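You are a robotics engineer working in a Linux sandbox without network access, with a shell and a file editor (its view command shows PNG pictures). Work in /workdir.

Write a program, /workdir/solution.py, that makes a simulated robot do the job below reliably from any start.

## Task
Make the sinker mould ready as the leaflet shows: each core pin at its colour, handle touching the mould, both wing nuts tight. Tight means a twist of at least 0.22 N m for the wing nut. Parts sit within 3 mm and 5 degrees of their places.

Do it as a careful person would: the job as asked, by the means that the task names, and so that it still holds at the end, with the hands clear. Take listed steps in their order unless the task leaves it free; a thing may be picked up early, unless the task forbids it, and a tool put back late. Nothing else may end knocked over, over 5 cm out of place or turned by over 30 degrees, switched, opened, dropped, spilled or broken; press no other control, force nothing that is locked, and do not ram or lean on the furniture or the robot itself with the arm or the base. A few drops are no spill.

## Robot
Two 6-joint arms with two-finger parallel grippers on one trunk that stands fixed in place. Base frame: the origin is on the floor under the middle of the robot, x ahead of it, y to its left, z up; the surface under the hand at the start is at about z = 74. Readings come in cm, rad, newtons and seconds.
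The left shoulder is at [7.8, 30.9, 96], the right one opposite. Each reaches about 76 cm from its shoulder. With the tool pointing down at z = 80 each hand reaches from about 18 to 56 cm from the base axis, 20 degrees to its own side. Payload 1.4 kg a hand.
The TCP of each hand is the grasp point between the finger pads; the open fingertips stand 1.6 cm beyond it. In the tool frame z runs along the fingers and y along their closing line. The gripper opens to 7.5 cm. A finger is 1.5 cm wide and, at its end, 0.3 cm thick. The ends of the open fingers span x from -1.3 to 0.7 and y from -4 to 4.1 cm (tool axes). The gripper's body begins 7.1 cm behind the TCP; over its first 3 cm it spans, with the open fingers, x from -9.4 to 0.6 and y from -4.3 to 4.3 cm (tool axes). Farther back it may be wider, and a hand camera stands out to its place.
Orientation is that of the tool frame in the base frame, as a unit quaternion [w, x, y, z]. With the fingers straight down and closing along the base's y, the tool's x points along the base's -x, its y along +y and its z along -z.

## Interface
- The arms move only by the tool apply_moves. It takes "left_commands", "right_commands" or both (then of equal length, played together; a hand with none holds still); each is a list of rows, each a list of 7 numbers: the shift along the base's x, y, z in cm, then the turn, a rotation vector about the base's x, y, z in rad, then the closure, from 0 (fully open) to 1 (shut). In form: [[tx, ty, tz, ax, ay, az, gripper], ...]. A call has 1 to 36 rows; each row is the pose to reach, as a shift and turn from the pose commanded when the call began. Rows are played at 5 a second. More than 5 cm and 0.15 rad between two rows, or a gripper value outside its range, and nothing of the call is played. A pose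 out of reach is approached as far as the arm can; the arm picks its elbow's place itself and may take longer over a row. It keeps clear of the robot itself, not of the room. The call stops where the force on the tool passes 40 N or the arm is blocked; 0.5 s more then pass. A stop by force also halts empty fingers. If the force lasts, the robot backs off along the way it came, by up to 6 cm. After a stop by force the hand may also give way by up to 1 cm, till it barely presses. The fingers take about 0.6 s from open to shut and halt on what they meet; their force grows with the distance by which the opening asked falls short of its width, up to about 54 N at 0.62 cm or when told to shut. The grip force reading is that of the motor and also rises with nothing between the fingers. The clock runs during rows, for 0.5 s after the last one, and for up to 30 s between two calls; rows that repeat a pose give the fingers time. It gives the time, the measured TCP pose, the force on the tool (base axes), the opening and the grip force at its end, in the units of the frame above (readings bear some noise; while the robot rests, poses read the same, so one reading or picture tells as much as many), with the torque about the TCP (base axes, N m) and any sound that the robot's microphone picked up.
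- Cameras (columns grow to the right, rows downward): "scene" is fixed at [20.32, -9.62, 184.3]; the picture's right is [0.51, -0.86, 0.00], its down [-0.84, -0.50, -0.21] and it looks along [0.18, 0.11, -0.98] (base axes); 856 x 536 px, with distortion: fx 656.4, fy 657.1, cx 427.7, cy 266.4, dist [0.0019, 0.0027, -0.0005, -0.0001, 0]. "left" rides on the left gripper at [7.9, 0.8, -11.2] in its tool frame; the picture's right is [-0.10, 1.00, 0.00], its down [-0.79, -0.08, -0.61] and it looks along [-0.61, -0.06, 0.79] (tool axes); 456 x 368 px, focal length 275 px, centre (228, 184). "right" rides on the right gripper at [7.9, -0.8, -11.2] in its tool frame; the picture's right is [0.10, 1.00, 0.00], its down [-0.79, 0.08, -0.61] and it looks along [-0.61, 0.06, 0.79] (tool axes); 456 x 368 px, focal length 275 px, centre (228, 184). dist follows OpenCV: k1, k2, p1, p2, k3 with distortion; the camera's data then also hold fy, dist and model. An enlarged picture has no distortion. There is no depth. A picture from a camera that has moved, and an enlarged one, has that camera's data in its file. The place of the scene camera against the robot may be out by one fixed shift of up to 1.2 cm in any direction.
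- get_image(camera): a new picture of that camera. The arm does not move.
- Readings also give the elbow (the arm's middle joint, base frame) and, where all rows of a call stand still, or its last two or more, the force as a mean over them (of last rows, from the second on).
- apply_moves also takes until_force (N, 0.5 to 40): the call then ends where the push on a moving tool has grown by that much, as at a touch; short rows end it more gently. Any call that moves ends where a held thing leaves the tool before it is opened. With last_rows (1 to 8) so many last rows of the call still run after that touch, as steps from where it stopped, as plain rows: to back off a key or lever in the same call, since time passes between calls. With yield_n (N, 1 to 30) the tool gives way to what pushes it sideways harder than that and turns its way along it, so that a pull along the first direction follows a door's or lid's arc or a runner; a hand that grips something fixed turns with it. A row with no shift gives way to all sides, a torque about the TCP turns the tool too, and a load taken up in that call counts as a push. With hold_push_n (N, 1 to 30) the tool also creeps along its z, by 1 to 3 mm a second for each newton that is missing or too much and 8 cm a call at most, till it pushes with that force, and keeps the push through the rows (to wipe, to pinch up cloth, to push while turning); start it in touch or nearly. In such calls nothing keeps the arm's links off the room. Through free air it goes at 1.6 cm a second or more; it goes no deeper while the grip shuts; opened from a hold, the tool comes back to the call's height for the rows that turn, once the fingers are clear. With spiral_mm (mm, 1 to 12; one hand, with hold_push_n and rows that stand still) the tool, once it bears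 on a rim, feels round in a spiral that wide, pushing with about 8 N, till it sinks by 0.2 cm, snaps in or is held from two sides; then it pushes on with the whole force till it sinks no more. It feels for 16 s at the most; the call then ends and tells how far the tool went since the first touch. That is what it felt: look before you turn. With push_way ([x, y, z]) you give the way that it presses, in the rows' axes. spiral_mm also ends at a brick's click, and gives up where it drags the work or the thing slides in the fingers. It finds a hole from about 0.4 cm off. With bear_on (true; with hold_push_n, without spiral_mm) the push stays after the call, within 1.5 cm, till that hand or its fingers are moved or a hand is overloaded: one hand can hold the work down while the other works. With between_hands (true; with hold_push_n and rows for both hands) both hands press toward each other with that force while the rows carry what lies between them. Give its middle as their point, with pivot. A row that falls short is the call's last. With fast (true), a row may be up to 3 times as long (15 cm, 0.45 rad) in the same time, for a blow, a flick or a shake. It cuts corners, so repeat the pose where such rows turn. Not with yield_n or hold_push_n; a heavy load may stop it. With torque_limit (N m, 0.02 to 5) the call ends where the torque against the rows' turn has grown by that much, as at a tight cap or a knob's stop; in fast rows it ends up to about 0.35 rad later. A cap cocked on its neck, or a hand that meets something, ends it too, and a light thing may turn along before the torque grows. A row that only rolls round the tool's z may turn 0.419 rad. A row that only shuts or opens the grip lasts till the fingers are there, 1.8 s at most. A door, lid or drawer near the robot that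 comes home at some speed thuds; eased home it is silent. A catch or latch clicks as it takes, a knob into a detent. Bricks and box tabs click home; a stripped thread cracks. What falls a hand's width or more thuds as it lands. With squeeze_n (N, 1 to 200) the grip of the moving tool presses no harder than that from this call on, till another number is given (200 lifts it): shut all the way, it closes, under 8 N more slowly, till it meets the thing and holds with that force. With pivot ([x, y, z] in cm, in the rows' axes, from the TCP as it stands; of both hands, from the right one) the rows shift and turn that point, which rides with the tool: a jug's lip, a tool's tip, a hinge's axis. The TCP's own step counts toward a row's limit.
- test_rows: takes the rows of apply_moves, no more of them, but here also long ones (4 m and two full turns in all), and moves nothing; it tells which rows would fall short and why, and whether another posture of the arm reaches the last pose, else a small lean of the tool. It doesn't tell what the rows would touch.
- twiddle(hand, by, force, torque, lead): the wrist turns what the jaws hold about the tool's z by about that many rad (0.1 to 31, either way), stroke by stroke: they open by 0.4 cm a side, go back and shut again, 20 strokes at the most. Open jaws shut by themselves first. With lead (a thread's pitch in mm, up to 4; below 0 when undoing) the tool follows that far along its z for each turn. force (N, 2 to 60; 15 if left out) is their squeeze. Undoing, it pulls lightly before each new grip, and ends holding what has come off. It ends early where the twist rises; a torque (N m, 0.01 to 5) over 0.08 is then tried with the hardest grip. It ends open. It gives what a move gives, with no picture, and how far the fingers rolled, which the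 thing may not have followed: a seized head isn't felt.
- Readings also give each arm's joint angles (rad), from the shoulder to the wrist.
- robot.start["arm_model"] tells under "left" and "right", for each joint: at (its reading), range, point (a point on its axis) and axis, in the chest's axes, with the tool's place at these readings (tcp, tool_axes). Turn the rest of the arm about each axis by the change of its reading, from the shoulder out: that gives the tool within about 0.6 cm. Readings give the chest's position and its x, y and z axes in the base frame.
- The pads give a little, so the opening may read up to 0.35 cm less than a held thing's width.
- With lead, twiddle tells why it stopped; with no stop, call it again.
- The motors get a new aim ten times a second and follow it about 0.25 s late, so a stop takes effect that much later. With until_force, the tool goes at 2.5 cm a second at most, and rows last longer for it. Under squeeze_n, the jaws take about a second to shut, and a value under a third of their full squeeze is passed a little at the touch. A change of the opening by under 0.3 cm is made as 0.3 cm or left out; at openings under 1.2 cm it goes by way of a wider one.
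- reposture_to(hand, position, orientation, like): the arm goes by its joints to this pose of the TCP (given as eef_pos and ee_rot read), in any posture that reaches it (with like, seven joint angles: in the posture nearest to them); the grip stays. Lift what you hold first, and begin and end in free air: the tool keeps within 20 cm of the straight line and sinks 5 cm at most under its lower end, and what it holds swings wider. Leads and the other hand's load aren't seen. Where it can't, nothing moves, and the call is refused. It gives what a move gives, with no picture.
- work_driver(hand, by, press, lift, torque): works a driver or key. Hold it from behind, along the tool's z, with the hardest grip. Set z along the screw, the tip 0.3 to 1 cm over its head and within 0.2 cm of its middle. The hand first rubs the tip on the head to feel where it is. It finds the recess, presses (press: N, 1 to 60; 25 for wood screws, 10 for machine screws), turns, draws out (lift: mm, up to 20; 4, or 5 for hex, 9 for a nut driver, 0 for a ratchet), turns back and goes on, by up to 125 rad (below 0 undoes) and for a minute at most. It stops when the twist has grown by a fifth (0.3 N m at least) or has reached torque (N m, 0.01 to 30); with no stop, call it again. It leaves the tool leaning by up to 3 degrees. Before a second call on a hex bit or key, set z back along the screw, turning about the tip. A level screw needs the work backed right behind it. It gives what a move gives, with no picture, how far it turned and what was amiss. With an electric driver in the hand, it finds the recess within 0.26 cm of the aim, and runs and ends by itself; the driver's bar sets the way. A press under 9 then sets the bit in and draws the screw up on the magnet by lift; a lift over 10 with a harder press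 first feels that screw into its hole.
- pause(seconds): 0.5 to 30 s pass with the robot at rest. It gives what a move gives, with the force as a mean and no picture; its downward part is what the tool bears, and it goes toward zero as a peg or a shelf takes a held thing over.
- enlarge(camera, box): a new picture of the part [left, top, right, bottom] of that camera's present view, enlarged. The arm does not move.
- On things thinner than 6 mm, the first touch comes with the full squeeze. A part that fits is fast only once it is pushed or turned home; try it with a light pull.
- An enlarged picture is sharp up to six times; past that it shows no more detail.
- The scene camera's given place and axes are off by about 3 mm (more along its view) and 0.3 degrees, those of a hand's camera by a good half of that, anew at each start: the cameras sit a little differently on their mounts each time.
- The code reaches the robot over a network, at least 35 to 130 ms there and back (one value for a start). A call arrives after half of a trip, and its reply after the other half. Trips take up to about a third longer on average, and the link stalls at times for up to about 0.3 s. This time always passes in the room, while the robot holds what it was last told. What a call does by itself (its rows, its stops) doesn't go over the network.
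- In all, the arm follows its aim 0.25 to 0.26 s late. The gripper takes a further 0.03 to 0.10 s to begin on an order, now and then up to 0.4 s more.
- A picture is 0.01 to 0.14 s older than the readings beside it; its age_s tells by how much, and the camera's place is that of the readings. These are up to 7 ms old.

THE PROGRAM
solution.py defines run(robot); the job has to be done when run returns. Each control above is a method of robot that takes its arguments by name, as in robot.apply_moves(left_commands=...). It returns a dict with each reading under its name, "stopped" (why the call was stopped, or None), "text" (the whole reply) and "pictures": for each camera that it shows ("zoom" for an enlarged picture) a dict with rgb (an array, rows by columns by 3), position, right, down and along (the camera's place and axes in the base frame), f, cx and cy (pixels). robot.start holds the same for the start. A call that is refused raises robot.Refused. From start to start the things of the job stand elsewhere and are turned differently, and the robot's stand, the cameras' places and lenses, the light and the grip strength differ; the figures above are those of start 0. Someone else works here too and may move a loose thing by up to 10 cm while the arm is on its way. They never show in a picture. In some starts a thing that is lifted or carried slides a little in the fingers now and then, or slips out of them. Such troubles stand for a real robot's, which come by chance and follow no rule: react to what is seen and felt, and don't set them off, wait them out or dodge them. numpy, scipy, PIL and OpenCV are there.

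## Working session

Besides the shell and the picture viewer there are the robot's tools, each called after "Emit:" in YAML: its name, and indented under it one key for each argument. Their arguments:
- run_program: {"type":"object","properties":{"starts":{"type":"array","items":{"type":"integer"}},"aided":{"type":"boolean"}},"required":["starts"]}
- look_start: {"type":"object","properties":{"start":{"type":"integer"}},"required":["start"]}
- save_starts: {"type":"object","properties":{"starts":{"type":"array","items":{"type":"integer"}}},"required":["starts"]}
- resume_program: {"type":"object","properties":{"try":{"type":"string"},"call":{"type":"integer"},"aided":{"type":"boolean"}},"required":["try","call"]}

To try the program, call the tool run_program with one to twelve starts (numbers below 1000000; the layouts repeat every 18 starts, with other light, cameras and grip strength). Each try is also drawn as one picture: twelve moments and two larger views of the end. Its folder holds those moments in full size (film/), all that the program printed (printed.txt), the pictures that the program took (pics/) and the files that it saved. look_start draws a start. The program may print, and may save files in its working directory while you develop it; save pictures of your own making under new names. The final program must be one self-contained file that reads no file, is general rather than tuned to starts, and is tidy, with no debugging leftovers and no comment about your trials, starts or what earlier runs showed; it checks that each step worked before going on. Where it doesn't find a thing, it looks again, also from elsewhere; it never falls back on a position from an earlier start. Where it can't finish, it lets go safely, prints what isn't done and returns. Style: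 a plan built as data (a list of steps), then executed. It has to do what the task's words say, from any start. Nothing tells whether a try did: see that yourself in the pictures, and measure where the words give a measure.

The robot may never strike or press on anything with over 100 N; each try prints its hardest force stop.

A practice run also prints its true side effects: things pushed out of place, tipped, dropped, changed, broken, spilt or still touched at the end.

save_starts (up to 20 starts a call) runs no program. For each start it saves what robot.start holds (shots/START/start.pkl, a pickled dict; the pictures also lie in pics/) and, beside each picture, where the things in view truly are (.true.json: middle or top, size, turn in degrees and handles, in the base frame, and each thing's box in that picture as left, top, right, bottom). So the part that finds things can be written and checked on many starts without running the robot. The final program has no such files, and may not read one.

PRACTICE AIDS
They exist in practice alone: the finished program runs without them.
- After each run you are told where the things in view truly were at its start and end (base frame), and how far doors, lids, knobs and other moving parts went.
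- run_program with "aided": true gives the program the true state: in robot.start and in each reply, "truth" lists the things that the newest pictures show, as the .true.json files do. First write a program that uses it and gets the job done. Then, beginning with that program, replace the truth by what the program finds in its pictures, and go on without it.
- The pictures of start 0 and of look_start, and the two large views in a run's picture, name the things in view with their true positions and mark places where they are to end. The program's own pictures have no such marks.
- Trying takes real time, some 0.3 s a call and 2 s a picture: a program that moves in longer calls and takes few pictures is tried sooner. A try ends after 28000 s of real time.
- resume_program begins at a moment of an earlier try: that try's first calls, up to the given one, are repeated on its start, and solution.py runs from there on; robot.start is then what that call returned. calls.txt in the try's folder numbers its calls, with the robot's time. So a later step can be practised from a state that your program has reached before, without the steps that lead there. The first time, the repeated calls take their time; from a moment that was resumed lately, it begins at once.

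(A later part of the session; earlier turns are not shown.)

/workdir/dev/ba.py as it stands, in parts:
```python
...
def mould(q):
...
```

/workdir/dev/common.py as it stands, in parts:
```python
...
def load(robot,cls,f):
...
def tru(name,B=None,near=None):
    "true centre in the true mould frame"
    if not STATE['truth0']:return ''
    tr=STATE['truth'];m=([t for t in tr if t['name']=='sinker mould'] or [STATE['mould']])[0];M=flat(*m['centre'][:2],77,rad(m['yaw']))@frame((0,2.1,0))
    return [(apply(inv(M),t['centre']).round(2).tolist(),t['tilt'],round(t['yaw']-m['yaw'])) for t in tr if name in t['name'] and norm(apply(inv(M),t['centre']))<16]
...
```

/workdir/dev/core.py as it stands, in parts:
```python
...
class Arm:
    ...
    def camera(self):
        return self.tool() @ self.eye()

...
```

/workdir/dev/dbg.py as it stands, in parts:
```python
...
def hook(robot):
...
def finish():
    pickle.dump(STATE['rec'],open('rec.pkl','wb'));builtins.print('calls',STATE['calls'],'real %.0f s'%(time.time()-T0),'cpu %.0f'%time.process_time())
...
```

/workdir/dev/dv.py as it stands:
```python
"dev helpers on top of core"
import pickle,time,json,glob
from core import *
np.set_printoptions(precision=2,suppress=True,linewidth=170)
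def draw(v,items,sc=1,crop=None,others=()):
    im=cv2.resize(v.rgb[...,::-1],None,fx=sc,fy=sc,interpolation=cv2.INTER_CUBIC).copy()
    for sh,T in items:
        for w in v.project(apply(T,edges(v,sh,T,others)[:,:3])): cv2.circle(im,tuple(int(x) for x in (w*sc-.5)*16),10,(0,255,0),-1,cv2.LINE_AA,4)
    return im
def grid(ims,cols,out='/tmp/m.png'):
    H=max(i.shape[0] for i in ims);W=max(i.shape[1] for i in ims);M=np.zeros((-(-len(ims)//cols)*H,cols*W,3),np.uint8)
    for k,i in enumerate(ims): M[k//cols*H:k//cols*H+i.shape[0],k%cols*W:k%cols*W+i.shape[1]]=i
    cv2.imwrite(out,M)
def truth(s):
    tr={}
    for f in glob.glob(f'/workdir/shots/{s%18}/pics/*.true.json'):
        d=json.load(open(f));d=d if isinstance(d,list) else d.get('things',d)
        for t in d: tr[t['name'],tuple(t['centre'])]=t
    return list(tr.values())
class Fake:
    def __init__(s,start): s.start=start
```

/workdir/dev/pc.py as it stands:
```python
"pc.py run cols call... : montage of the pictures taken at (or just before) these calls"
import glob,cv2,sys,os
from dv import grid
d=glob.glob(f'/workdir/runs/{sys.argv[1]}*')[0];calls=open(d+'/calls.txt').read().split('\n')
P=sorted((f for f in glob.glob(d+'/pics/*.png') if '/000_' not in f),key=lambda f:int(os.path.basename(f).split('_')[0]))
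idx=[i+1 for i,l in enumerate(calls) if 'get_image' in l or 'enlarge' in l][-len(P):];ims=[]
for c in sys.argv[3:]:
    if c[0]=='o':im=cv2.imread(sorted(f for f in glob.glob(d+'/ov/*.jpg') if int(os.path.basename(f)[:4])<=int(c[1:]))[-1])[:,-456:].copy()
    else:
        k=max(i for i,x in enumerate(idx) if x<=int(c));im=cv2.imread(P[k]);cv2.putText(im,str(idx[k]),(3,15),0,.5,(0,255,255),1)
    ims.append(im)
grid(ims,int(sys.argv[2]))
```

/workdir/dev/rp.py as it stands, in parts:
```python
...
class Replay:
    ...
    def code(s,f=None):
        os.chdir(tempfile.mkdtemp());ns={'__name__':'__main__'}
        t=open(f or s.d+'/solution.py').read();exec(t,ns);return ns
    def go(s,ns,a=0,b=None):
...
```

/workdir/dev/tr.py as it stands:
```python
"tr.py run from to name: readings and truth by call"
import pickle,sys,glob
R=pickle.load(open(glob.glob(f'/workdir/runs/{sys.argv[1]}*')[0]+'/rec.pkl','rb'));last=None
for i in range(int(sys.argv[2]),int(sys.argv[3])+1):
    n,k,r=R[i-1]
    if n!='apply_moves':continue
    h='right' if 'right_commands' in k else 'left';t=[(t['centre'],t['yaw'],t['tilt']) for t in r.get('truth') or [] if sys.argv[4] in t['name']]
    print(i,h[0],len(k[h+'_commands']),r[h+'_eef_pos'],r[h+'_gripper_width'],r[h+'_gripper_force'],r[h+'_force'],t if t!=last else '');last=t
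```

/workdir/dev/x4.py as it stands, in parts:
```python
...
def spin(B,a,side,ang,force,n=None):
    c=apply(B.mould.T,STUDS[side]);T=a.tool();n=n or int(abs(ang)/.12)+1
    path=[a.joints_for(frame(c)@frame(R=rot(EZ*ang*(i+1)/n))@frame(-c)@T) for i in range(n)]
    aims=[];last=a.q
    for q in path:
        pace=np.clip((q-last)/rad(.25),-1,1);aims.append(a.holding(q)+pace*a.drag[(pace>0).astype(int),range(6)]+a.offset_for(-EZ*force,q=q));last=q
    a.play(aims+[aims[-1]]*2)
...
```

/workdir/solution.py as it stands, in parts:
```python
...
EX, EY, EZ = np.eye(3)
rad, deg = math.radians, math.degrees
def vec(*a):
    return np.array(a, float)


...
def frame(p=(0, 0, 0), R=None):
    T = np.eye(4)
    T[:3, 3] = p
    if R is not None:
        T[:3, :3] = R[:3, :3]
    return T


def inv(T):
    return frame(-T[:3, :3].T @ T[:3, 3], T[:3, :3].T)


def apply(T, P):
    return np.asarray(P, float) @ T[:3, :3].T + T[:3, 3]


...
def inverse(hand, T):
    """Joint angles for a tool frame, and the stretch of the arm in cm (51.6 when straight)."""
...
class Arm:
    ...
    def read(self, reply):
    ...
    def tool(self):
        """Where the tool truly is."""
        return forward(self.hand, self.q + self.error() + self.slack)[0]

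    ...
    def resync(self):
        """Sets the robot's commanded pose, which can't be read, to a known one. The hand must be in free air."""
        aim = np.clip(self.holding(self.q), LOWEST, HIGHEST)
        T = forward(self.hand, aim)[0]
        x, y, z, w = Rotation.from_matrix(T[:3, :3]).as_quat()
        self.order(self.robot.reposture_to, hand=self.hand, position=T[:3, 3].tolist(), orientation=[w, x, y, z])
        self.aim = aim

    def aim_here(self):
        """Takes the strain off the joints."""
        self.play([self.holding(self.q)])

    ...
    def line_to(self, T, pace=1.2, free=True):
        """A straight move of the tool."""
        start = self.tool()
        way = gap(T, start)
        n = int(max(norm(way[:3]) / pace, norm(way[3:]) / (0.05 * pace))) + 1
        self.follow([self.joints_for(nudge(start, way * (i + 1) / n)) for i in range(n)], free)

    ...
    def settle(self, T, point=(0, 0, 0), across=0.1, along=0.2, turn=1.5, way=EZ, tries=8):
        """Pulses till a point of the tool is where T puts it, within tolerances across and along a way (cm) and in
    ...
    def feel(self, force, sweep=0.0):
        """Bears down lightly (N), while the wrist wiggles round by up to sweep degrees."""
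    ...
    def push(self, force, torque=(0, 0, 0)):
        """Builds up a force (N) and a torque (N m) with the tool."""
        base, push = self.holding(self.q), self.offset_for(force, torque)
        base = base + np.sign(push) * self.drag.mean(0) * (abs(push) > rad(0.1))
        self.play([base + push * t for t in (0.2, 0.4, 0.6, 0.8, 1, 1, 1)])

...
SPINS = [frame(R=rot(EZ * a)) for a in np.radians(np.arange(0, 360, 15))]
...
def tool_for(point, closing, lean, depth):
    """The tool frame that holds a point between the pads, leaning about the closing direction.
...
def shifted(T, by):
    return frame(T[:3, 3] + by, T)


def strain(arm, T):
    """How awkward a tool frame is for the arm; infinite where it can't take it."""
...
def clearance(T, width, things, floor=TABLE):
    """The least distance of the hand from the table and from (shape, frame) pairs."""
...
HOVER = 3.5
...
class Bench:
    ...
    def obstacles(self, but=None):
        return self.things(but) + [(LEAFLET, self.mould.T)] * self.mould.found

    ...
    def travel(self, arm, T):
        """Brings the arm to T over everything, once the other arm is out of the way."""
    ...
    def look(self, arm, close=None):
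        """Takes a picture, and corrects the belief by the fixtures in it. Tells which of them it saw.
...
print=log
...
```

```bash
cd /workdir/dev; W=170 ./L 027_start2 482 643 '  (fix|sight)|> pick'; W=170 ./L 027_start2 1860 2000 '  (fix|sight)|> pick|take_hub|turn_nut'
```

```text
[482 293s] < miss blue pin [ 0.02 -0.01 -0.  ][-0.2  0.2  0.1] [([4.55, -1.18, 0.0], 0, 0)] 
[482 293s] CHECKPOINT before yellow pin in groove 6
[482 293s] < plan_route yellow pin [48.  22.8 76.9] tilt 91 yaw -88 left cost 3.2 lean 24 w 1.4 open 3.8 rel 2.2 goal lean 0 goal lean 29 stop None 
[500 303s] < pick w 1.35 held [-0.96 -0.02  1.79] vs plan [-0.01 -0.02 -0.03  0.    0.02  0.  ] 
[553 338s] < align [ 7.67 -2.92  0.75] z-axis [-0.  1. -0.] F [ 5.4 -5.6  2.5] [([7.65, -1.16, 0.8], 11, 0)] 
[565 349s] < miss yellow pin GONE [] 
[568 351s] < miss yellow pin GONE [] 
[572 354s] < miss yellow pin GONE [] 
[575 356s] < miss yellow pin GONE [] 
[575 356s] < mend False 
[575 356s] < mend False 
[581 361s] recognise [ 47.5  -12.53  76.15] -> ('yellow pin', array([ 49.82, -12.68,  77.73]), 91, 87) cpu 2.5
[581 361s] yellow pin in groove 6: not as it should be: yellow pin in groove 6
[585 363s] < recover None 
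[585 363s] CHECKPOINT before yellow pin in groove 6
[585 363s] < plan_route yellow pin [ 49.8 -12.7  77.7] tilt 91 yaw 87 right cost 1.3 lean 8 w 1.4 open 3.8 rel 2.8 goal lean 0 goal lean 9 stop None 
[607 372s] < pick w 1.4 held [-1.29  0.01  1.3 ] vs plan [-0.05  0.01 -0.13  0.   -0.   -0.  ] 
[631 384s] < align [ 7.44 -3.    0.41] z-axis [-0.    1.   -0.01] F [2.1 0.2 0. ] [([7.47, -1.38, 0.4], 6, 0)] 
[643 393s] < miss yellow pin [-0.03 -0.03  0.01][-1.3  0.2 -0. ] [([7.45, -1.18, 0.0], 3, -1)] 
[643 393s] CHECKPOINT before top on the mould
[1860 1227s] < miss red pin [-0.   -0.13 -0.  ][ 0.2 -0.7 -0.2] [([1.55, -1.29, 0.0], 0, -1)] 
[1863 1229s] < miss red pin [ 0.   -0.12 -0.  ][-1.9  0.1 -0.5] [([1.55, -1.29, 0.0], 0, -1)] 
[1883 1238s] < mend True 
[1884 1238s] < miss red pin [-0.05 -0.13 -0.  ][-2.4  0.7 -0.3] [([1.44, -1.2, 0.0], 1, -1)] 
[1887 1239s] < miss red pin [-0.06 -0.09  0.04][-2.4  0.7  0.2] [([1.44, -1.2, 0.0], 1, -1)] 
[1888 1239s] < miss blue pin [ 0.01 -0.12 -0.  ][-1.4  0.1 -0.2] [([4.55, -1.28, 0.0], 0, -1)] 
[1891 1240s] < miss blue pin [ 0.01 -0.13 -0.01][-1.4  0.2 -0.2] [([4.55, -1.28, 0.0], 0, -1)] 
[1894 1242s] < miss blue pin [ 0.03 -0.1  -0.04][-0.9 -0.6 -0.3] [([4.55, -1.28, 0.0], 0, -1)] 
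[1897 1243s] < miss blue pin [ 0.02 -0.1  -0.  ][-0.8 -0.6  0. ] [([4.55, -1.28, 0.0], 0, -1)] 
[1925 1254s] < mend True 
[1926 1254s] < miss blue pin [ 0.01 -0.12 -0.01][-1.   0.3  0. ] [([4.55, -1.18, 0.0], 0, -1)] 
[1929 1255s] < miss blue pin [ 0.01 -0.05 -0.01][-1.4  0.5 -0.5] [([4.55, -1.18, 0.0], 0, -1)] 
[1930 1255s] < miss yellow pin [-0.02 -0.13  0.  ][-3.5  0.   0.1] [([7.56, -1.27, 0.0], 0, -1)] 
[1933 1256s] < miss yellow pin [-0.01 -0.15  0.  ][-3.3 -0.5  0.5] [([7.56, -1.27, 0.0], 0, -1)] 
[1936 1258s] < miss yellow pin [ 0.01 -0.13 -0.02][-0.3 -1.2 -0.3] [([7.56, -1.27, 0.0], 0, -1)] 
[1939 1259s] < miss yellow pin [ 0.   -0.12 -0.  ][-2.4 -0.5 -0.2] [([7.56, -1.27, 0.0], 0, -1)] 
[1960 1269s] < mend True 
[1961 1269s] < miss yellow pin [ 0.03 -0.14 -0.01][-3.   0.3  0. ] [([7.56, -1.27, 0.0], 0, -1)] 
[1964 1270s] < miss yellow pin [ 0.02 -0.06 -0.01][-2.4 -0.3  0.6] [([7.56, -1.27, 0.0], 0, -1)] 
[1964 1270s] < miss top [ 0.01 -0.01  0.01][ 0.2 -0.1 -0.2] [([0.05, 0.01, 0.7], 0, -1)] 
[1965 1270s] < miss washer None [([-11.34, -0.49, 1.6], 0, 238)] 
[1968 1271s] < miss washer None [([-11.34, -0.49, 1.6], 0, 238)] 
[1971 1275s] < miss washer None [([-11.34, -0.49, 1.6], 0, 238)] 
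[1974 1276s] < miss washer None [([-11.34, -0.49, 1.6], 0, 238)] 
[1975 1277s] < miss washer None [([11.42, -0.6, 1.6], 0, 181)] 
[1978 1278s] < miss washer None [([11.42, -0.6, 1.6], 0, 181)] 
[1981 1279s] < miss washer None [([11.42, -0.6, 1.6], 0, 181)] 
[1984 1280s] < miss washer None [([11.42, -0.6, 1.6], 0, 181)] 
[1985 1280s] < miss nut None [([-11.34, -0.49, 2.8], 0, 83)] 
[1989 1282s] < miss nut [0. 0. 0.][0. 0. 0.] [([-11.34, -0.49, 2.8], 0, 83)] 
[1990 1282s] < miss nut None [([11.42, -0.6, 2.8], 0, -33)] 
[1994 1283s] < miss nut [0. 0. 0.][0. 0. 0.] [([11.42, -0.6, 2.8], 0, -33)] 
[1996 1284s] < miss nut [0. 0. 0.][0. 0. 0.] [([-11.34, -0.49, 2.8], 0, 83)] 
[1998 1285s] < miss nut [0. 0. 0.][0. 0. 0.] [([11.42, -0.6, 2.8], 0, -33)] 
[2000 1286s] The mould is ready.
```

```bash
cd /workdir/dev; ./r pc.py 027_start2 3 825 829 864 867 883 886; W=170 ./L 027_start2 643 1050 '  (fix|sight)|> pick' | grep -E "miss (red|blue|yellow)" | awk '{print}' | cut -c1-130 | tail -32
```

```text
[699 419s] < miss red pin [ 0.   -0.03 -0.  ][-0.7  0.2  1.2] [([-4.48, -1.11, 0.0], 0, 0)] 
[700 419s] < miss yellow pin [ 0.01 -0.01 -0.01][-0.3 -1.5  1.1] [([-1.47, -1.1, 0.0], 0, 0)] 
[701 419s] < miss red pin [ 0.01 -0.01 -0.02][-0.6  1.   1.6] [([1.54, -1.19, 0.0], 0, 1)] 
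[702 420s] < miss blue pin [-0.    0.01 -0.  ][ 0.1 -0.3  0.6] [([4.55, -1.18, 0.0], 0, 0)] 
[703 420s] < miss yellow pin [-0.04 -0.    0.03][-1.7  1.6  0.6] [([7.45, -1.18, 0.0], 3, -1)] 
[901 563s] < miss blue pin None [([-7.49, -1.12, 0.0], 0, 0)] 
[904 565s] < miss blue pin [-0.   -0.03  0.  ][-0.6  0.2 -0. ] [([-7.49, -1.12, 0.0], 0, 0)] 
[905 565s] < miss red pin [ 0.   -0.08 -0.  ][-1.6 -0.1  0.3] [([-4.47, -1.21, 0.0], 0, 0)] 
[906 565s] < miss yellow pin [ 0.  -0.1 -0. ][-1.7  0.2  0.1] [([-1.47, -1.2, 0.0], 0, 0)] 
[909 566s] < miss yellow pin [ 0.01 -0.12 -0.01][-2.2  0.7  0.8] [([-1.47, -1.2, 0.0], 0, 0)] 
[912 568s] < miss yellow pin [ 0.02 -0.05 -0.02][ 0.1 -0.6  0.2] [([-1.47, -1.2, 0.0], 0, 0)] 
[913 568s] < miss red pin [ 0.01 -0.08 -0.01][-0.5  1.4  0.3] [([1.44, -1.2, 0.0], 0, 0)] 
[914 568s] < miss blue pin None [([4.45, -1.19, 0.0], 0, 0)] 
[917 569s] < miss blue pin [ 0.02 -0.02 -0.01][-0.9  0.1  0.2] [([4.45, -1.19, 0.0], 0, 0)] 
[918 570s] < miss yellow pin [-0.01 -0.07  0.  ][-2.7  0.1  0.2] [([7.46, -1.28, 0.0], 0, -1)] 
[921 571s] < miss yellow pin [-0.04 -0.07  0.02][-2.   0.   0.3] [([7.46, -1.28, 0.0], 0, -1)] 
[983 619s] < miss blue pin [ 0.02 -0.12 -0.04][-0.7 -0.3  0.2] [([-7.48, -1.22, 0.0], 0, 0)] 
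[986 620s] < miss blue pin [ 0.03 -0.13 -0.05][-1.7 -0.3  0.7] [([-7.48, -1.22, 0.0], 0, 0)] 
[989 622s] < miss blue pin [ 0.01 -0.14 -0.03][-0.4  0.3 -0.4] [([-7.48, -1.22, 0.0], 0, 0)] 
[992 623s] < miss blue pin [ 0.02 -0.13 -0.01][-1.9 -0.   0.4] [([-7.48, -1.22, 0.0], 0, 0)] 
[1026 640s] < miss blue pin [-0.06 -0.09 -0.02][-1.1  0.1 -1.2] [([-7.48, -1.22, 0.0], 0, -1)] 
[1027 640s] < miss red pin [ 0.02 -0.17  0.01][-1.7  0.4 -0.3] [([-4.47, -1.31, 0.0], 0, 0)] 
[1030 641s] < miss red pin [ 0.02 -0.14  0.02][-1.6  0.4 -0.8] [([-4.47, -1.31, 0.0], 0, 0)] 
[1033 642s] < miss red pin [ 0.04 -0.11  0.  ][-1.9 -0.8 -0.1] [([-4.47, -1.31, 0.0], 0, 0)] 
[1036 644s] < miss red pin [ 0.04 -0.09  0.06][-0.7  0.1 -0.4] [([-4.47, -1.31, 0.0], 0, 0)] 
[1037 644s] < miss yellow pin [ 0.02 -0.1   0.04][0.3 0.2 0. ] [([-1.46, -1.3, 0.0], 0, 0)] 
[1038 644s] < miss red pin None [([1.55, -1.39, 0.0], 0, -1)] 
[1041 645s] < miss red pin [-0.02 -0.1  -0.04][-1.6  0.4 -1.7] [([1.55, -1.39, 0.0], 0, -1)] 
[1042 646s] < miss blue pin [-0.   -0.1  -0.01][-0.2 -0.2 -0.1] [([4.56, -1.38, 0.0], 0, -1)] 
[1043 646s] < miss yellow pin [-0.01 -0.11 -0.02][-1.1 -1.1 -1.4] [([7.57, -1.37, 0.0], 0, -1)] 
[1046 647s] < miss yellow pin [-0.01 -0.11 -0.01][-1.5  0.1 -1.6] [([7.57, -1.37, 0.0], 0, -1)] 
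[1050 650s] < miss yellow pin [ 0.08 -0.06 -0.08][-1.8  0.5  0.4] [([7.57, -1.37, 0.0], 0, -1)] 
```

View /tmp/m.png

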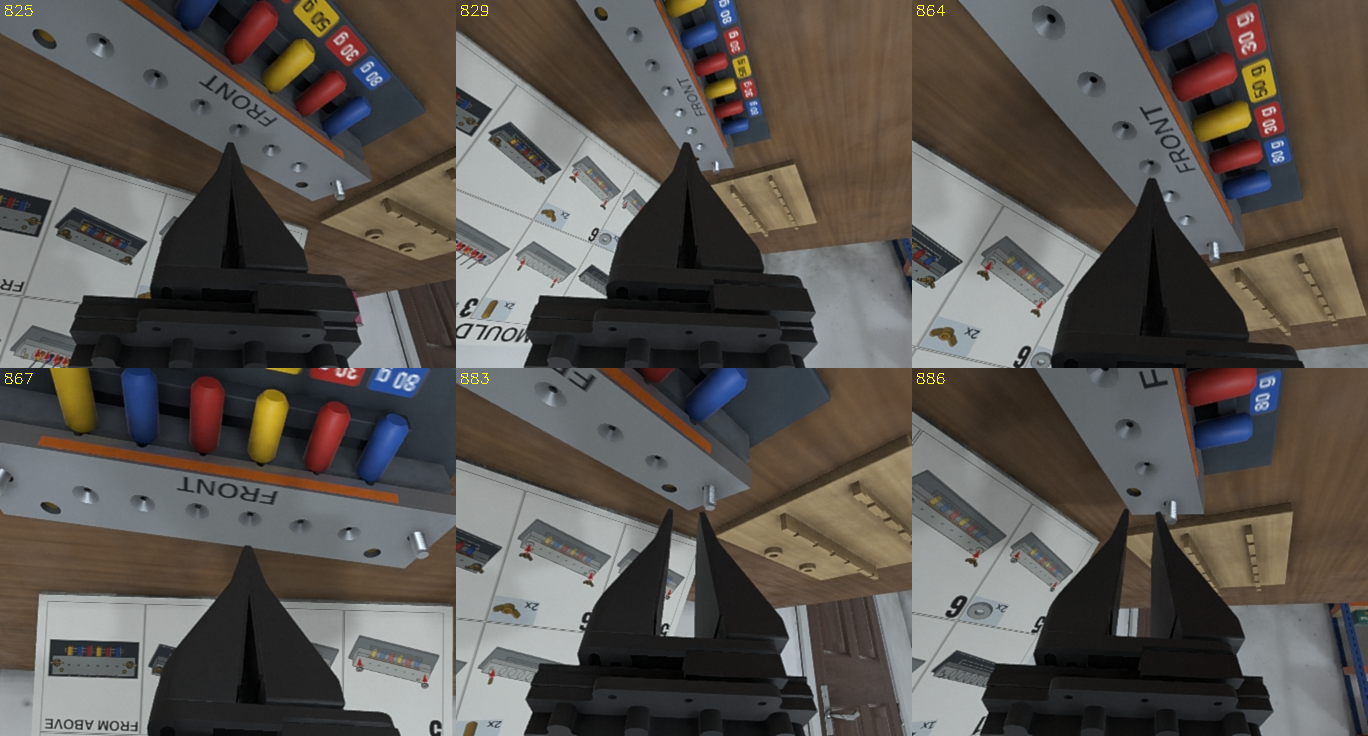

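```bash
cd /workdir/dev; cat build.py; cat > x1.py <<'EOF'
exec(open('/workdir/dev/common.py').read())
def state(B,tag):
    builtins.print(tag,STATE['calls'],tru('top'),[t[0][1] for t in sorted(tru('pin'))],STATE['mould']['centre'],STATE['mould']['yaw'])
    t=tru('top');return t and t[0][1]<2
def touch(B,point,lean=None):
    at=apply(B.mould.T,point)
    options=[(arm,tool_for(at,spin[:3,1],rad(l),0)) for arm in B.arms.values() for spin in SPINS for l in range(0,47,9)]
    cost,arm,T=min(((strain(arm,T)+(arm is not B.active)+abs(inverse(arm.hand,T)[0][5]),arm,T) for arm,T in options if clearance(shifted(T,.6*EZ),0,B.obstacles())>.3),key=lambda o:o[0])
    arm.closure=1.;B.travel(arm,shifted(T,2.5*EZ));B.look(arm)
    T=shifted(T,apply(B.mould.T,point)-at);arm.line_to(shifted(T,.5*EZ),.5);arm.settle(shifted(T,.4*EZ),(0,0,1.6),.12,.2,3);return arm
def off(B,arm):
    arm.aim_here();arm.line_to(shifted(arm.tool(),HOVER*EZ),.8,free=False);arm.resync();B.look(arm)
def run(robot):
    hook(robot);B=load(robot,Job,'/workdir/runs/027_start2/ck879.pkl');R=B.mould.T[:3,:3]
    B.look(B.active);state(B,'start')
    try:
        for tag,pt,acts in (('rearward',(0,-1.6,1.95),[(0,0,-5),(0,6,-10),(0,12,-14)]),('rock',(0,-1.6,1.95),[(0,0,-5),(0,-8,-14),(0,8,-14),(0,-8,-14),(0,8,-14)]),
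                     ('corner',(9,-2,2),[(0,0,-5),(0,0,-12),(0,0,-20)]),('hard',(0,-2,2),[(0,0,-5),(0,0,-18),(0,0,-28)])):
            arm=touch(B,vec(*pt));arm.feel(3)
            for f in acts:arm.push(R@vec(*f));builtins.print('  ',f,arm.force,(inv(B.mould.T)@arm.tool()@frame((0,0,1.6)))[:3,3])
            off(B,arm)
            if state(B,tag):break
    except Exception:builtins.print(traceback.format_exc()[-400:])
    finish()
EOF
python build.py x1.py; tail -3 ../solution.py
```

```text
"build.py [extra dev file]: concatenates the parts into ../solution.py"
import sys,glob
s=''
for f in sorted(glob.glob('/workdir/dev/p[0-9][0-9]_*.py')):
    t=open(f).read()
    if 'p10' in f:t=t[t.index('# ---'):]
    s+=t.rstrip('\n')+('\n\n' if 'p00' in f else '\n\n\n')
s=s.rstrip('\n')+'\n'
open('/workdir/dev/core.py','w').write(s)
for f in sys.argv[1:]: s+='\n\n'+open(f).read()
open('/workdir/solution.py','w').write(s)
            if state(B,tag):break
    except Exception:builtins.print(traceback.format_exc()[-400:])
    finish()
```

Emit:
resume_program:
  try: "027_start2"
  call: 879
  aided: true

```text
start 2: the program ran to its end; ended at 1078 s after 14 calls; force stops 0; side effects: none; picture: runs/028_start2/film.png
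truly, at the start (base frame, cm): sinker mould middle [49.4, -6.0, 77.1], turned -94.0 degrees; blue core pin middle [50.8, 29.3, 76.8], turned -89.0 degrees; red core pin middle [50.7, 32.9, 76.8], turned -89.0 degrees; yellow core pin middle [50.7, 36.5, 76.8], turned -89.0 degrees; red core pin middle [51.0, 18.5, 76.8], turned -89.0 degrees; blue core pin middle [50.9, 25.7, 76.8], turned -89.0 degrees; yellow core pin middle [51.0, 22.1, 76.8], turned -89.0 degrees; brass dowel middle [59.3, 31.6, 76.6], turned 91.0 degrees; brass dowel middle [37.8, 8.3, 75.4], turned -82.0 degrees; mould top middle [53.6, -36.1, 76.9], turned -79.0 degrees; thick washer middle [42.8, -28.0, 76.1], turned 101.0 degrees; thick washer middle [43.8, -32.9, 76.1], turned 101.0 degrees; wing nut middle [45.1, -39.8, 76.2], turned -79.0 degrees; wing nut middle [41.7, -49.1, 75.3], turned 164.0 degrees; pin board middle [52.1, 27.5, 75.5], turned -89.0 degrees; clamp board middle [49.2, -37.0, 75.2], turned -79.0 degrees
truly, at the end (base frame, cm): sinker mould middle [49.5, -6.0, 77.1], turned -94.0 degrees; blue core pin middle [49.9, -10.5, 77.0], turned -94.0 degrees; red core pin middle [50.6, -1.6, 77.0], turned -94.0 degrees; yellow core pin middle [50.4, -4.6, 77.0], turned -94.0 degrees; red core pin middle [50.2, -7.5, 77.0], turned -94.0 degrees; blue core pin middle [50.9, 1.4, 77.0], turned -94.0 degrees; yellow core pin middle [49.7, -13.5, 77.0], turned -95.0 degrees; brass dowel middle [53.9, 3.5, 76.8], turned 86.0 degrees; brass dowel middle [52.4, -16.1, 76.8], turned -106.0 degrees; mould top middle [51.6, -6.2, 77.7], turned -94.0 degrees; thick washer middle [42.8, -28.0, 76.1], turned 101.0 degrees; thick washer middle [43.8, -32.9, 76.1], turned 101.0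 degrees; wing nut middle [45.1, -39.8, 76.2], turned -79.0 degrees; wing nut middle [41.7, -49.1, 75.3], turned 164.0 degrees; leaflet middle [76.7, -2.9, 87.3], turned -85.0 degrees; clamp board middle [49.2, -37.0, 75.2], turned -79.0 degrees
start 880 [([0.05, 0.11, 1.0], 7, 0)] [-1.12, -1.21, -1.2, -1.2, -1.19, -1.28] [49.4, -6.0, 77.1] -94.0
   (0, 0, -5) [3.6 1.5 9.4] [-0.11 -1.47  1.96]
   (0, 6, -10) [ 1.4  4.9 13. ] [-0.04 -0.05  1.39]
   (0, 12, -14) [2.7 1.7 0.8] [ 2.05  5.24 -1.16]
rearward 893 [([0.05, 0.01, 0.7], 0, 0)] [-1.22, -1.31, -1.3, -1.3, -1.39, -1.38] [49.5, -6.0, 77.1] -94.0
calls 893 real 376 s cpu 2
```

```bash
cd /workdir/dev; ./r tr.py 027_start2 500 566 'yellow core' | cut -c1-150 | awk 'NR%2==1 || /\(\[/' | sed 's/(\[5[01][^)]*, 3[0-9][^)]*)//; s/(\[50.[0-9], -4[^)]*)//' | head -50; ./r pc.py 027_start2 3 506 520 552 558 565 581
```

```text
501 l 18 [46.51, -13.35, 81.19] 1.35 53.7 [-2.4, 2.3, 0.8] [, ([49.6, -13.8, 79.6], -95.0, 15)]
505 l 6 [46.62, -13.48, 79.95] 1.35 54.0 [-0.8, 1.9, 0.4] [, ([49.7, -13.8, 78.4], -94.0, 15)]
506 l 3 [46.53, -13.59, 79.39] 1.35 54.6 [-1.1, 1.8, -0.1] [, ([49.7, -13.9, 77.8], -94.0, 15)]
507 l 3 [46.52, -13.35, 79.26] 1.35 53.8 [-2.8, 3.3, 0.4] [, ([49.7, -13.6, 77.7], -94.0, 14)]
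508 l 3 [46.5, -13.18, 78.8] 1.35 53.9 [-1.1, 0.9, 0.4] [, ([49.6, -13.5, 77.2], -94.0, 14)]
509 l 3 [46.5, -13.2, 78.8] 1.35 53.9 [-2.3, 3.4, 0.4] [, ([49.7, -13.5, 77.2], -94.0, 14)]
510 l 3 [46.53, -13.18, 78.81] 1.35 54.6 [-2.9, 1.6, -0.2] 
512 l 3 [46.52, -13.22, 78.82] 1.35 53.9 [-6.4, 6.8, 0.3] 
513 l 3 [46.43, -13.32, 78.85] 1.35 54.3 [-3.7, 3.8, -1.1] [, ([49.6, -13.6, 77.2], -94.0, 14)]
517 l 4 [46.4, -13.19, 78.74] 1.35 53.8 [1.2, -0.9, -1.4] [, ([49.5, -13.5, 77.1], -94.0, 14)]
518 l 3 [46.43, -13.3, 78.9] 1.35 54.5 [-0.1, -0.6, 0.0] [, ([49.6, -13.6, 77.3], -94.0, 14)]
519 l 3 [46.48, -13.23, 78.95] 1.35 54.0 [3.4, -3.1, -0.1] [, ([49.6, -13.6, 77.3], -94.0, 13)]
520 l 3 [46.5, -13.25, 78.94] 1.35 53.9 [4.6, -4.3, 1.0] [, ([49.7, -13.6, 77.3], -94.0, 13)]
521 l 3 [46.48, -13.27, 78.93] 1.35 54.1 [-3.7, 3.0, -0.4] 
522 l 3 [46.5, -13.25, 78.94] 1.35 54.3 [0.5, -2.0, -0.1] [, ([49.7, -13.6, 77.3], -94.0, 12)]
523 l 3 [46.49, -13.26, 78.93] 1.35 53.9 [-3.2, 3.9, -0.5] [, ([49.8, -13.6, 77.3], -94.0, 11)]
525 l 3 [46.48, -13.27, 78.94] 1.35 53.7 [-0.3, 0.0, -0.3] 
529 l 4 [46.34, -13.21, 78.78] 1.35 53.8 [8.6, -8.7, -0.6] [, ([49.6, -13.5, 77.1], -94.0, 10)]
530 l 3 [46.37, -13.46, 79.18] 1.35 54.1 [4.1, -3.9, 0.1] [, ([49.7, -13.7, 77.6], -94.0, 11)]
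535 l 3 [46.38, -13.44, 79.15] 1.35 54.1 [-3.4, 3.8, -0.3] 
537 l 3 [46.37, -13.44, 79.16] 1.35 53.6 [-5.3, 5.9, -0.4] 
539 l 3 [46.44, -13.41, 79.16] 1.35 53.4 [-3.2, 3.1, -1.5] 
540 l 3 [46.44, -13.32, 79.07] 1.35 53.7 [4.5, -4.5, 0.4] [, ([49.7, -13.6, 77.5], -94.0, 10)]
541 l 3 [46.4, -13.37, 79.08] 1.35 53.7 [3.0, -3.3, 0.2] [, ([49.7, -13.6, 77.5], -94.0, 11)]
545 l 4 [46.46, -13.5, 79.54] 1.35 54.7 [5.0, -3.9, 0.3] [, ([49.8, -13.7, 77.9], -94.0, 11)]
546 l 3 [46.38, -13.5, 79.34] 1.35 53.9 [-0.3, 0.2, 1.0] [, ([49.8, -13.7, 77.8], -94.0, 11)]
548 l 3 [46.54, -13.37, 79.34] 1.35 53.7 [2.4, -3.5, 1.4] [, ([49.8, -13.7, 77.8], -94.0, 11)]
550 l 3 [46.52, -13.42, 79.33] 1.35 53.9 [1.0, -2.2, 1.8] 
552 l 3 [46.47, -13.48, 79.35] 1.35 53.8 [3.3, -3.6, 0.8] 
554 l 6 [46.54, -13.39, 79.2] 1.35 54.4 [-3.8, 4.7, 4.6] [, ([49.9, -13.7, 77.8], -94.0, 11)]
556 l 7 [48.72, -13.11, 79.98] 1.35 54.4 [-11.8, 11.7, 0.8] [, ([52.0, -13.4, 78.7], -93.0, 12)]
561 l 3 [48.63, -13.2, 80.08] 2.25 0.1 [1.9, -1.6, -0.2] [, ([52.2, -13.6, 77.7], -92.0, 10)]
562 l 8 [48.38, -11.95, 82.2] 2.25 0.1 [6.4, -6.7, -1.4] [, ([52.1, -13.7, 77.7], -94.0, 5)]
566 l 14 [44.02, -11.82, 84.07] 2.25 0.0 [-3.7, 3.6, -1.5] 
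```

View /tmp/m.png

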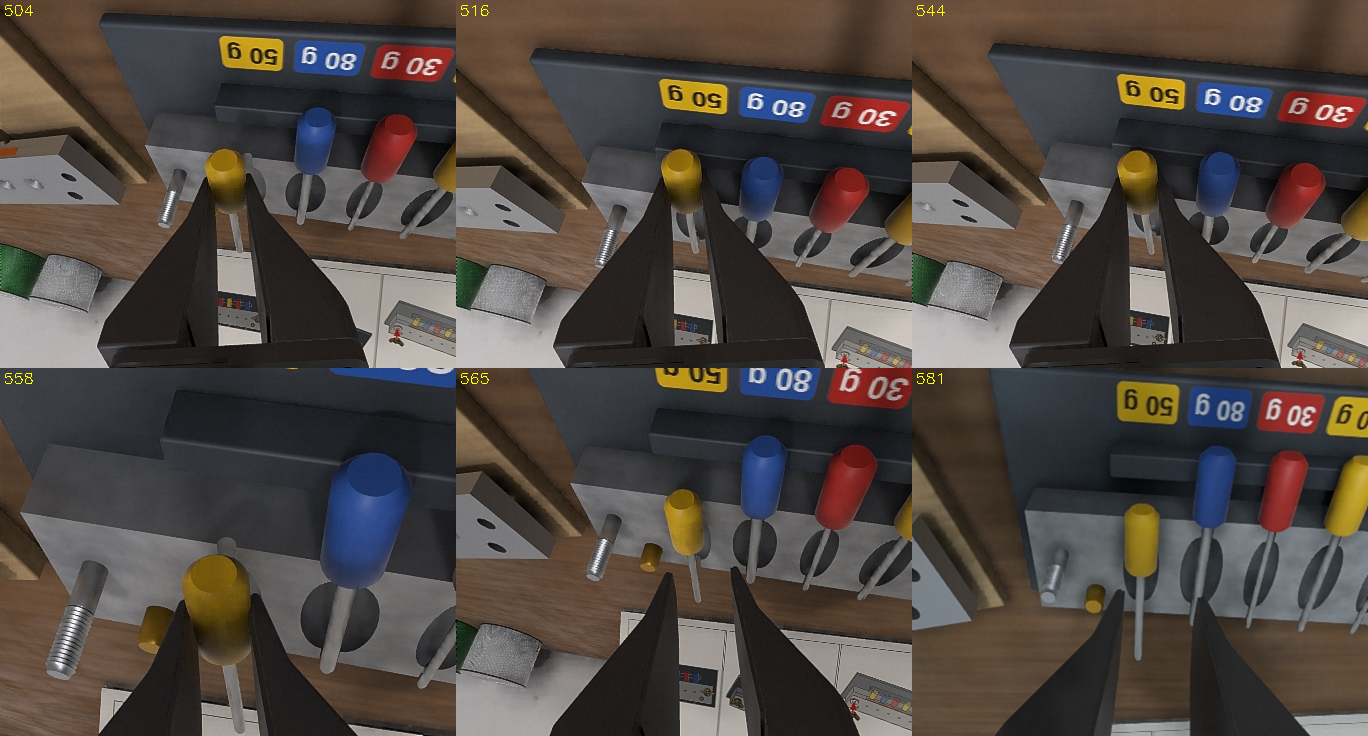

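```bash
cd /workdir/dev; W=150 ./L 027_start0 890 925 '> pick|miss'; W=150 ./L 027_start8 560 582 '> pick|miss'; ./r pc.py 027_start0 2 o898 o912; cp /tmp/m.png /tmp/a.png; ./r pc.py 027_start8 2 o575 o579; python - <<'EOF'
import cv2,numpy as np
cv2.imwrite('/tmp/m.png',np.vstack([cv2.imread('/tmp/a.png'),cv2.imread('/tmp/m.png')]))
EOF
```

```text
[890 567s]   sight q 0.84 n 53 [ 0.01 -0.06 -0.07] [ 1.4  0.4 -0. ] sd [0.05 0.02 0.12]
[890 567s]   sight q 0.96 n 365 [ 0.01 -0.03 -0.03] [ 0.1  0.4 -0.2] sd [0.03 0.03 0.05]
[890 567s] CHECKPOINT before left nut on its stud
[891 568s]   fix mould right q 0.97 n 257 [ 0.  0. -0.] [ 0.02  0.01 -0.08]
[894 569s]   fix mould right q 0.92 n 55 [ 0.06 -0.15 -0.03] [-0.09  0.02 -0.17]
[895 569s]   sight q 0.83 n 54 [ 0.03 -0.04 -0.01] [ 0.4  0.7 -0. ] sd [0.05 0.04 0.05]
[895 570s] < plan_route nut [ 41.6 -48.5  75.7] tilt 1 yaw -130 right cost 2.5 lean 24 w 1.7 open 4.1 rel 3.1 goal lean 0 goal lean 25 stop None 
[897 571s]   fix clamp board right q 1.00 n 129 [-0.03  0.07 -0.08] [-0.22  0.1   0.2 ]
[898 571s]   sight q 0.00 n 0 [ 0.03 -0.03 -0.05] [ 0. -0. -0.] sd [0.05 0.04 0.07]
[898 571s] X pick Trouble('the nut is not where it was')
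[898 571s] left nut on its stud: the nut is not where it was
[902 573s] < recover None 
[902 573s] CHECKPOINT before left nut on its stud
[903 573s]   fix clamp board right q 0.93 n 122 [-0.01 -0.04 -0.06] [-0.12  0.02 -0.06]
[904 573s]   sight q 0.69 n 33 [-0.05  0.01 -0.28] [ 2.7 -1.2  0. ] sd [0.02 0.06 0.02]
[904 575s] < plan_route nut [ 36.2 -38.5  74.9] tilt 90 yaw -106 right cost 7.1 lean 36 w 4.1 open 6.5 rel 5.5 goal lean 0 goal lean 29 stop [32.  0. 
[906 577s]   fix clamp board right q 1.00 n 125 [-0.03 -0.18  0.07] [-0.47  0.05 -0.03]
[907 577s]   sight q 0.89 n 140 [ 0.03  0.01 -0.05] [ 0.4 -0.1  0. ] sd [0.06 0.02 0.04]
[910 578s]   fix clamp board right q 0.97 n 107 [0.01 0.02 0.05] [-0.21  0.02  0.17]
[911 578s]   sight q 0.89 n 137 [0.03 0.04 0.  ] [0.1 0.  0. ] sd [0.08 0.02 0.04]
[913 579s]   fix clamp board right q 0.97 n 94 [ 0.05 -0.11  0.1 ] [-0.25 -0.02 -0.06]
[914 579s]   sight q 0.95 n 144 [ 0.   -0.04 -0.02] [ 0.2 -0.1 -0.1] sd [0.09 0.02 0.04]
[922 582s]   fix clamp board right q 1.00 n 121 [-0.05 -0.1  -0.02] [-0.13  0.09 -0.08]
[923 583s]   sight q 0.79 n 109 [-0.04  0.01 -0.02] [-1.2  0.2  0.8] sd [0.04 0.01 0.07]
[923 583s]   sight q 0.79 n 107 [-0.06  0.02  0.01] [-1.7  0.2  0.5] sd [0.14 0.02 0.22]
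[923 583s] < pick w 3.96 held [-0.83  0.01  2.03] vs plan [-0.12  0.01 -0.02 -0.02 -0.    0.01] 
[925 586s]   fix mould right q 0.88 n 94 [0.02 0.16 0.02] [ 0.26 -0.08 -0.04]
[561 353s]   fix clamp board right none 22
[561 353s]   fix mould right none 0
[561 353s]   fix pin board right none 0
[561 353s]   sight q 0.96 n 205 [-0.01 -0.   -0.02] [ 0.1  0.  -0. ] sd [0.02 0.02 0.04]
[567 357s]   fix clamp board right none 39
[567 357s]   fix mould right none 0
[567 357s]   fix pin board right none 0
[567 357s]   sight q 0.92 n 174 [-0.02  0.02  0.01] [ 0.1 -0.   1.5] sd [0.02 0.01 0.04]
[567 357s]   sight q 0.93 n 176 [-0.03  0.02  0.02] [ 0.  -0.   1.5] sd [0.03 0.02 0.04]
[567 357s] < pick w 5.6 held [-0.02  0.02  1.71] vs plan [-0.02  0.02 -0.04  0.   -0.    0.03] 
[569 359s]   fix clamp board right none 16
[569 359s]   fix mould right none 0
[569 359s]   fix pin board right none 0
[569 359s]   sight q 0.93 n 173 [-0.  0.  0.] [ 0.  0. -0.] sd [0.02 0.01 0.03]
[569 359s]   sight q 0.92 n 172 [-0.   -0.    0.01] [ 0.  0. -0.] sd [0.03 0.02 0.04]
[576 363s]   fix clamp board right none 22
[576 363s]   fix mould right none 30
[576 363s]   fix pin board right none 0
[576 363s]   sight q 0.97 n 285 [0.01 0.2  0.19] [0.5 0.1 0.2] sd [0.02 0.03 0.06]
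[576 363s] < set_down ['top [ 30.1 -17.8  74.9] tilt 1 yaw -90'] 
[576 365s] < plan_route top [ 30.1 -17.8  74.9] tilt 1 yaw -90 left cost 6.8 lean 46 w 5.6 open 7.5 rel 7.0 goal lean 0 goal lean 47 stop None 
[579 369s]   fix clamp board left q 0.83 n 69 [0.06 0.05 0.  ] [ 0.01 -0.01  0.1 ]
[579 369s]   sight q 0.50 n 139 [-0.21 -0.06  0.28] [-0.2  0.7 -0.4] sd [0.02 0.05 0.03]
[579 369s] X pick Trouble('the top is not where it was')
[579 369s] top on the mould: the top is not where it was
```

View /tmp/m.png

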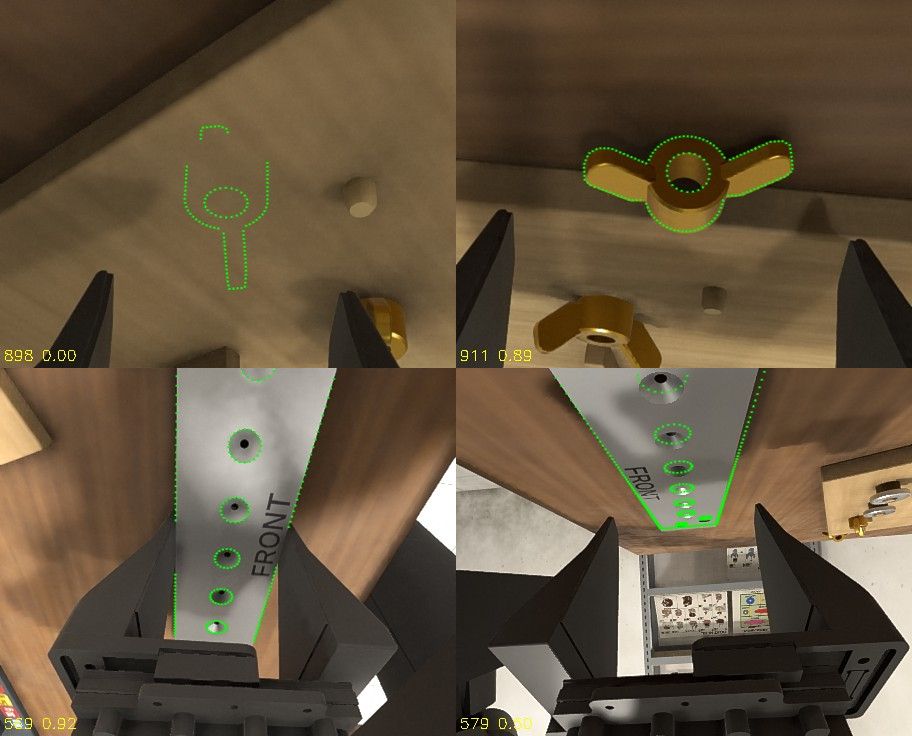

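```bash
cd /workdir/dev; cat > t20.py <<'EOF'
"dump wide views with truth of the top"
from rp import *
import sys
out=[]
for run,a,b in(('027_start15',629,775),('027_start8',583,735),('027_start2',688,715),('027_start2',879,900)):
    R=Replay(run);ns=R.code();L=ns['Bench'].look
    def look(s,arm,close=None,L=L,R=R,ns=ns,run=run):
        r=L(s,arm,close);tr=[t for t in R.rec[R.i-1][2].get('truth') or [] if t['name']=='mould top']
        if arm.tool()[2,3]>83 and not s.holding:
            v=arm.wide
            out.append(dict(run=run,call=R.i,pic=dict(rgb=v.rgb,f=v.f,cx=v.centre[0],cy=v.centre[1]),camera=arm.camera(),width=arm.width,tool=arm.tool(),fix=[f.T for f in s.fixtures],truth=tr and tr[0]))
        return r
    ns['Bench'].look=look
    R.go(ns,a,b);print(run,len(out))
pickle.dump(out,open('/workdir/dev/tops.pkl','wb'))
EOF
time ./r t20.py 2>&1 | grep -v "^\[" | tail; python - <<'EOF'
import pickle
D=pickle.load(open('/workdir/dev/tops.pkl','rb'))
import collections
print(collections.Counter((d['run'],str(d['truth'] and (d['truth']['centre'],d['truth']['yaw'],d['truth']['tilt']))) for d in D))
EOF
```

```text
replay ends at 772 get_image
027_start15 46
replay ends at 735 get_image
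027_start8 90
replay ends at 715 apply_moves
027_start2 97
replay ends at 900 enlarge
027_start2 104
Counter({('027_start15', '([69.3, -28.4, 75.8], -90.0, 24)'): 46, ('027_start8', '([29.4, -18.3, 74.7], -90.0, 0)'): 38, ('027_start2', '([54.4, -36.0, 76.9], -76.0, 0)'): 7, ('027_start2', '([51.6, -6.2, 78.0], -94.0, 7)'): 7, ('027_start8', '([29.4, -18.1, 74.7], -91.0, 0)'): 6})
real	2m9.565s
user	2m8.519s
sys	0m2.482s
```

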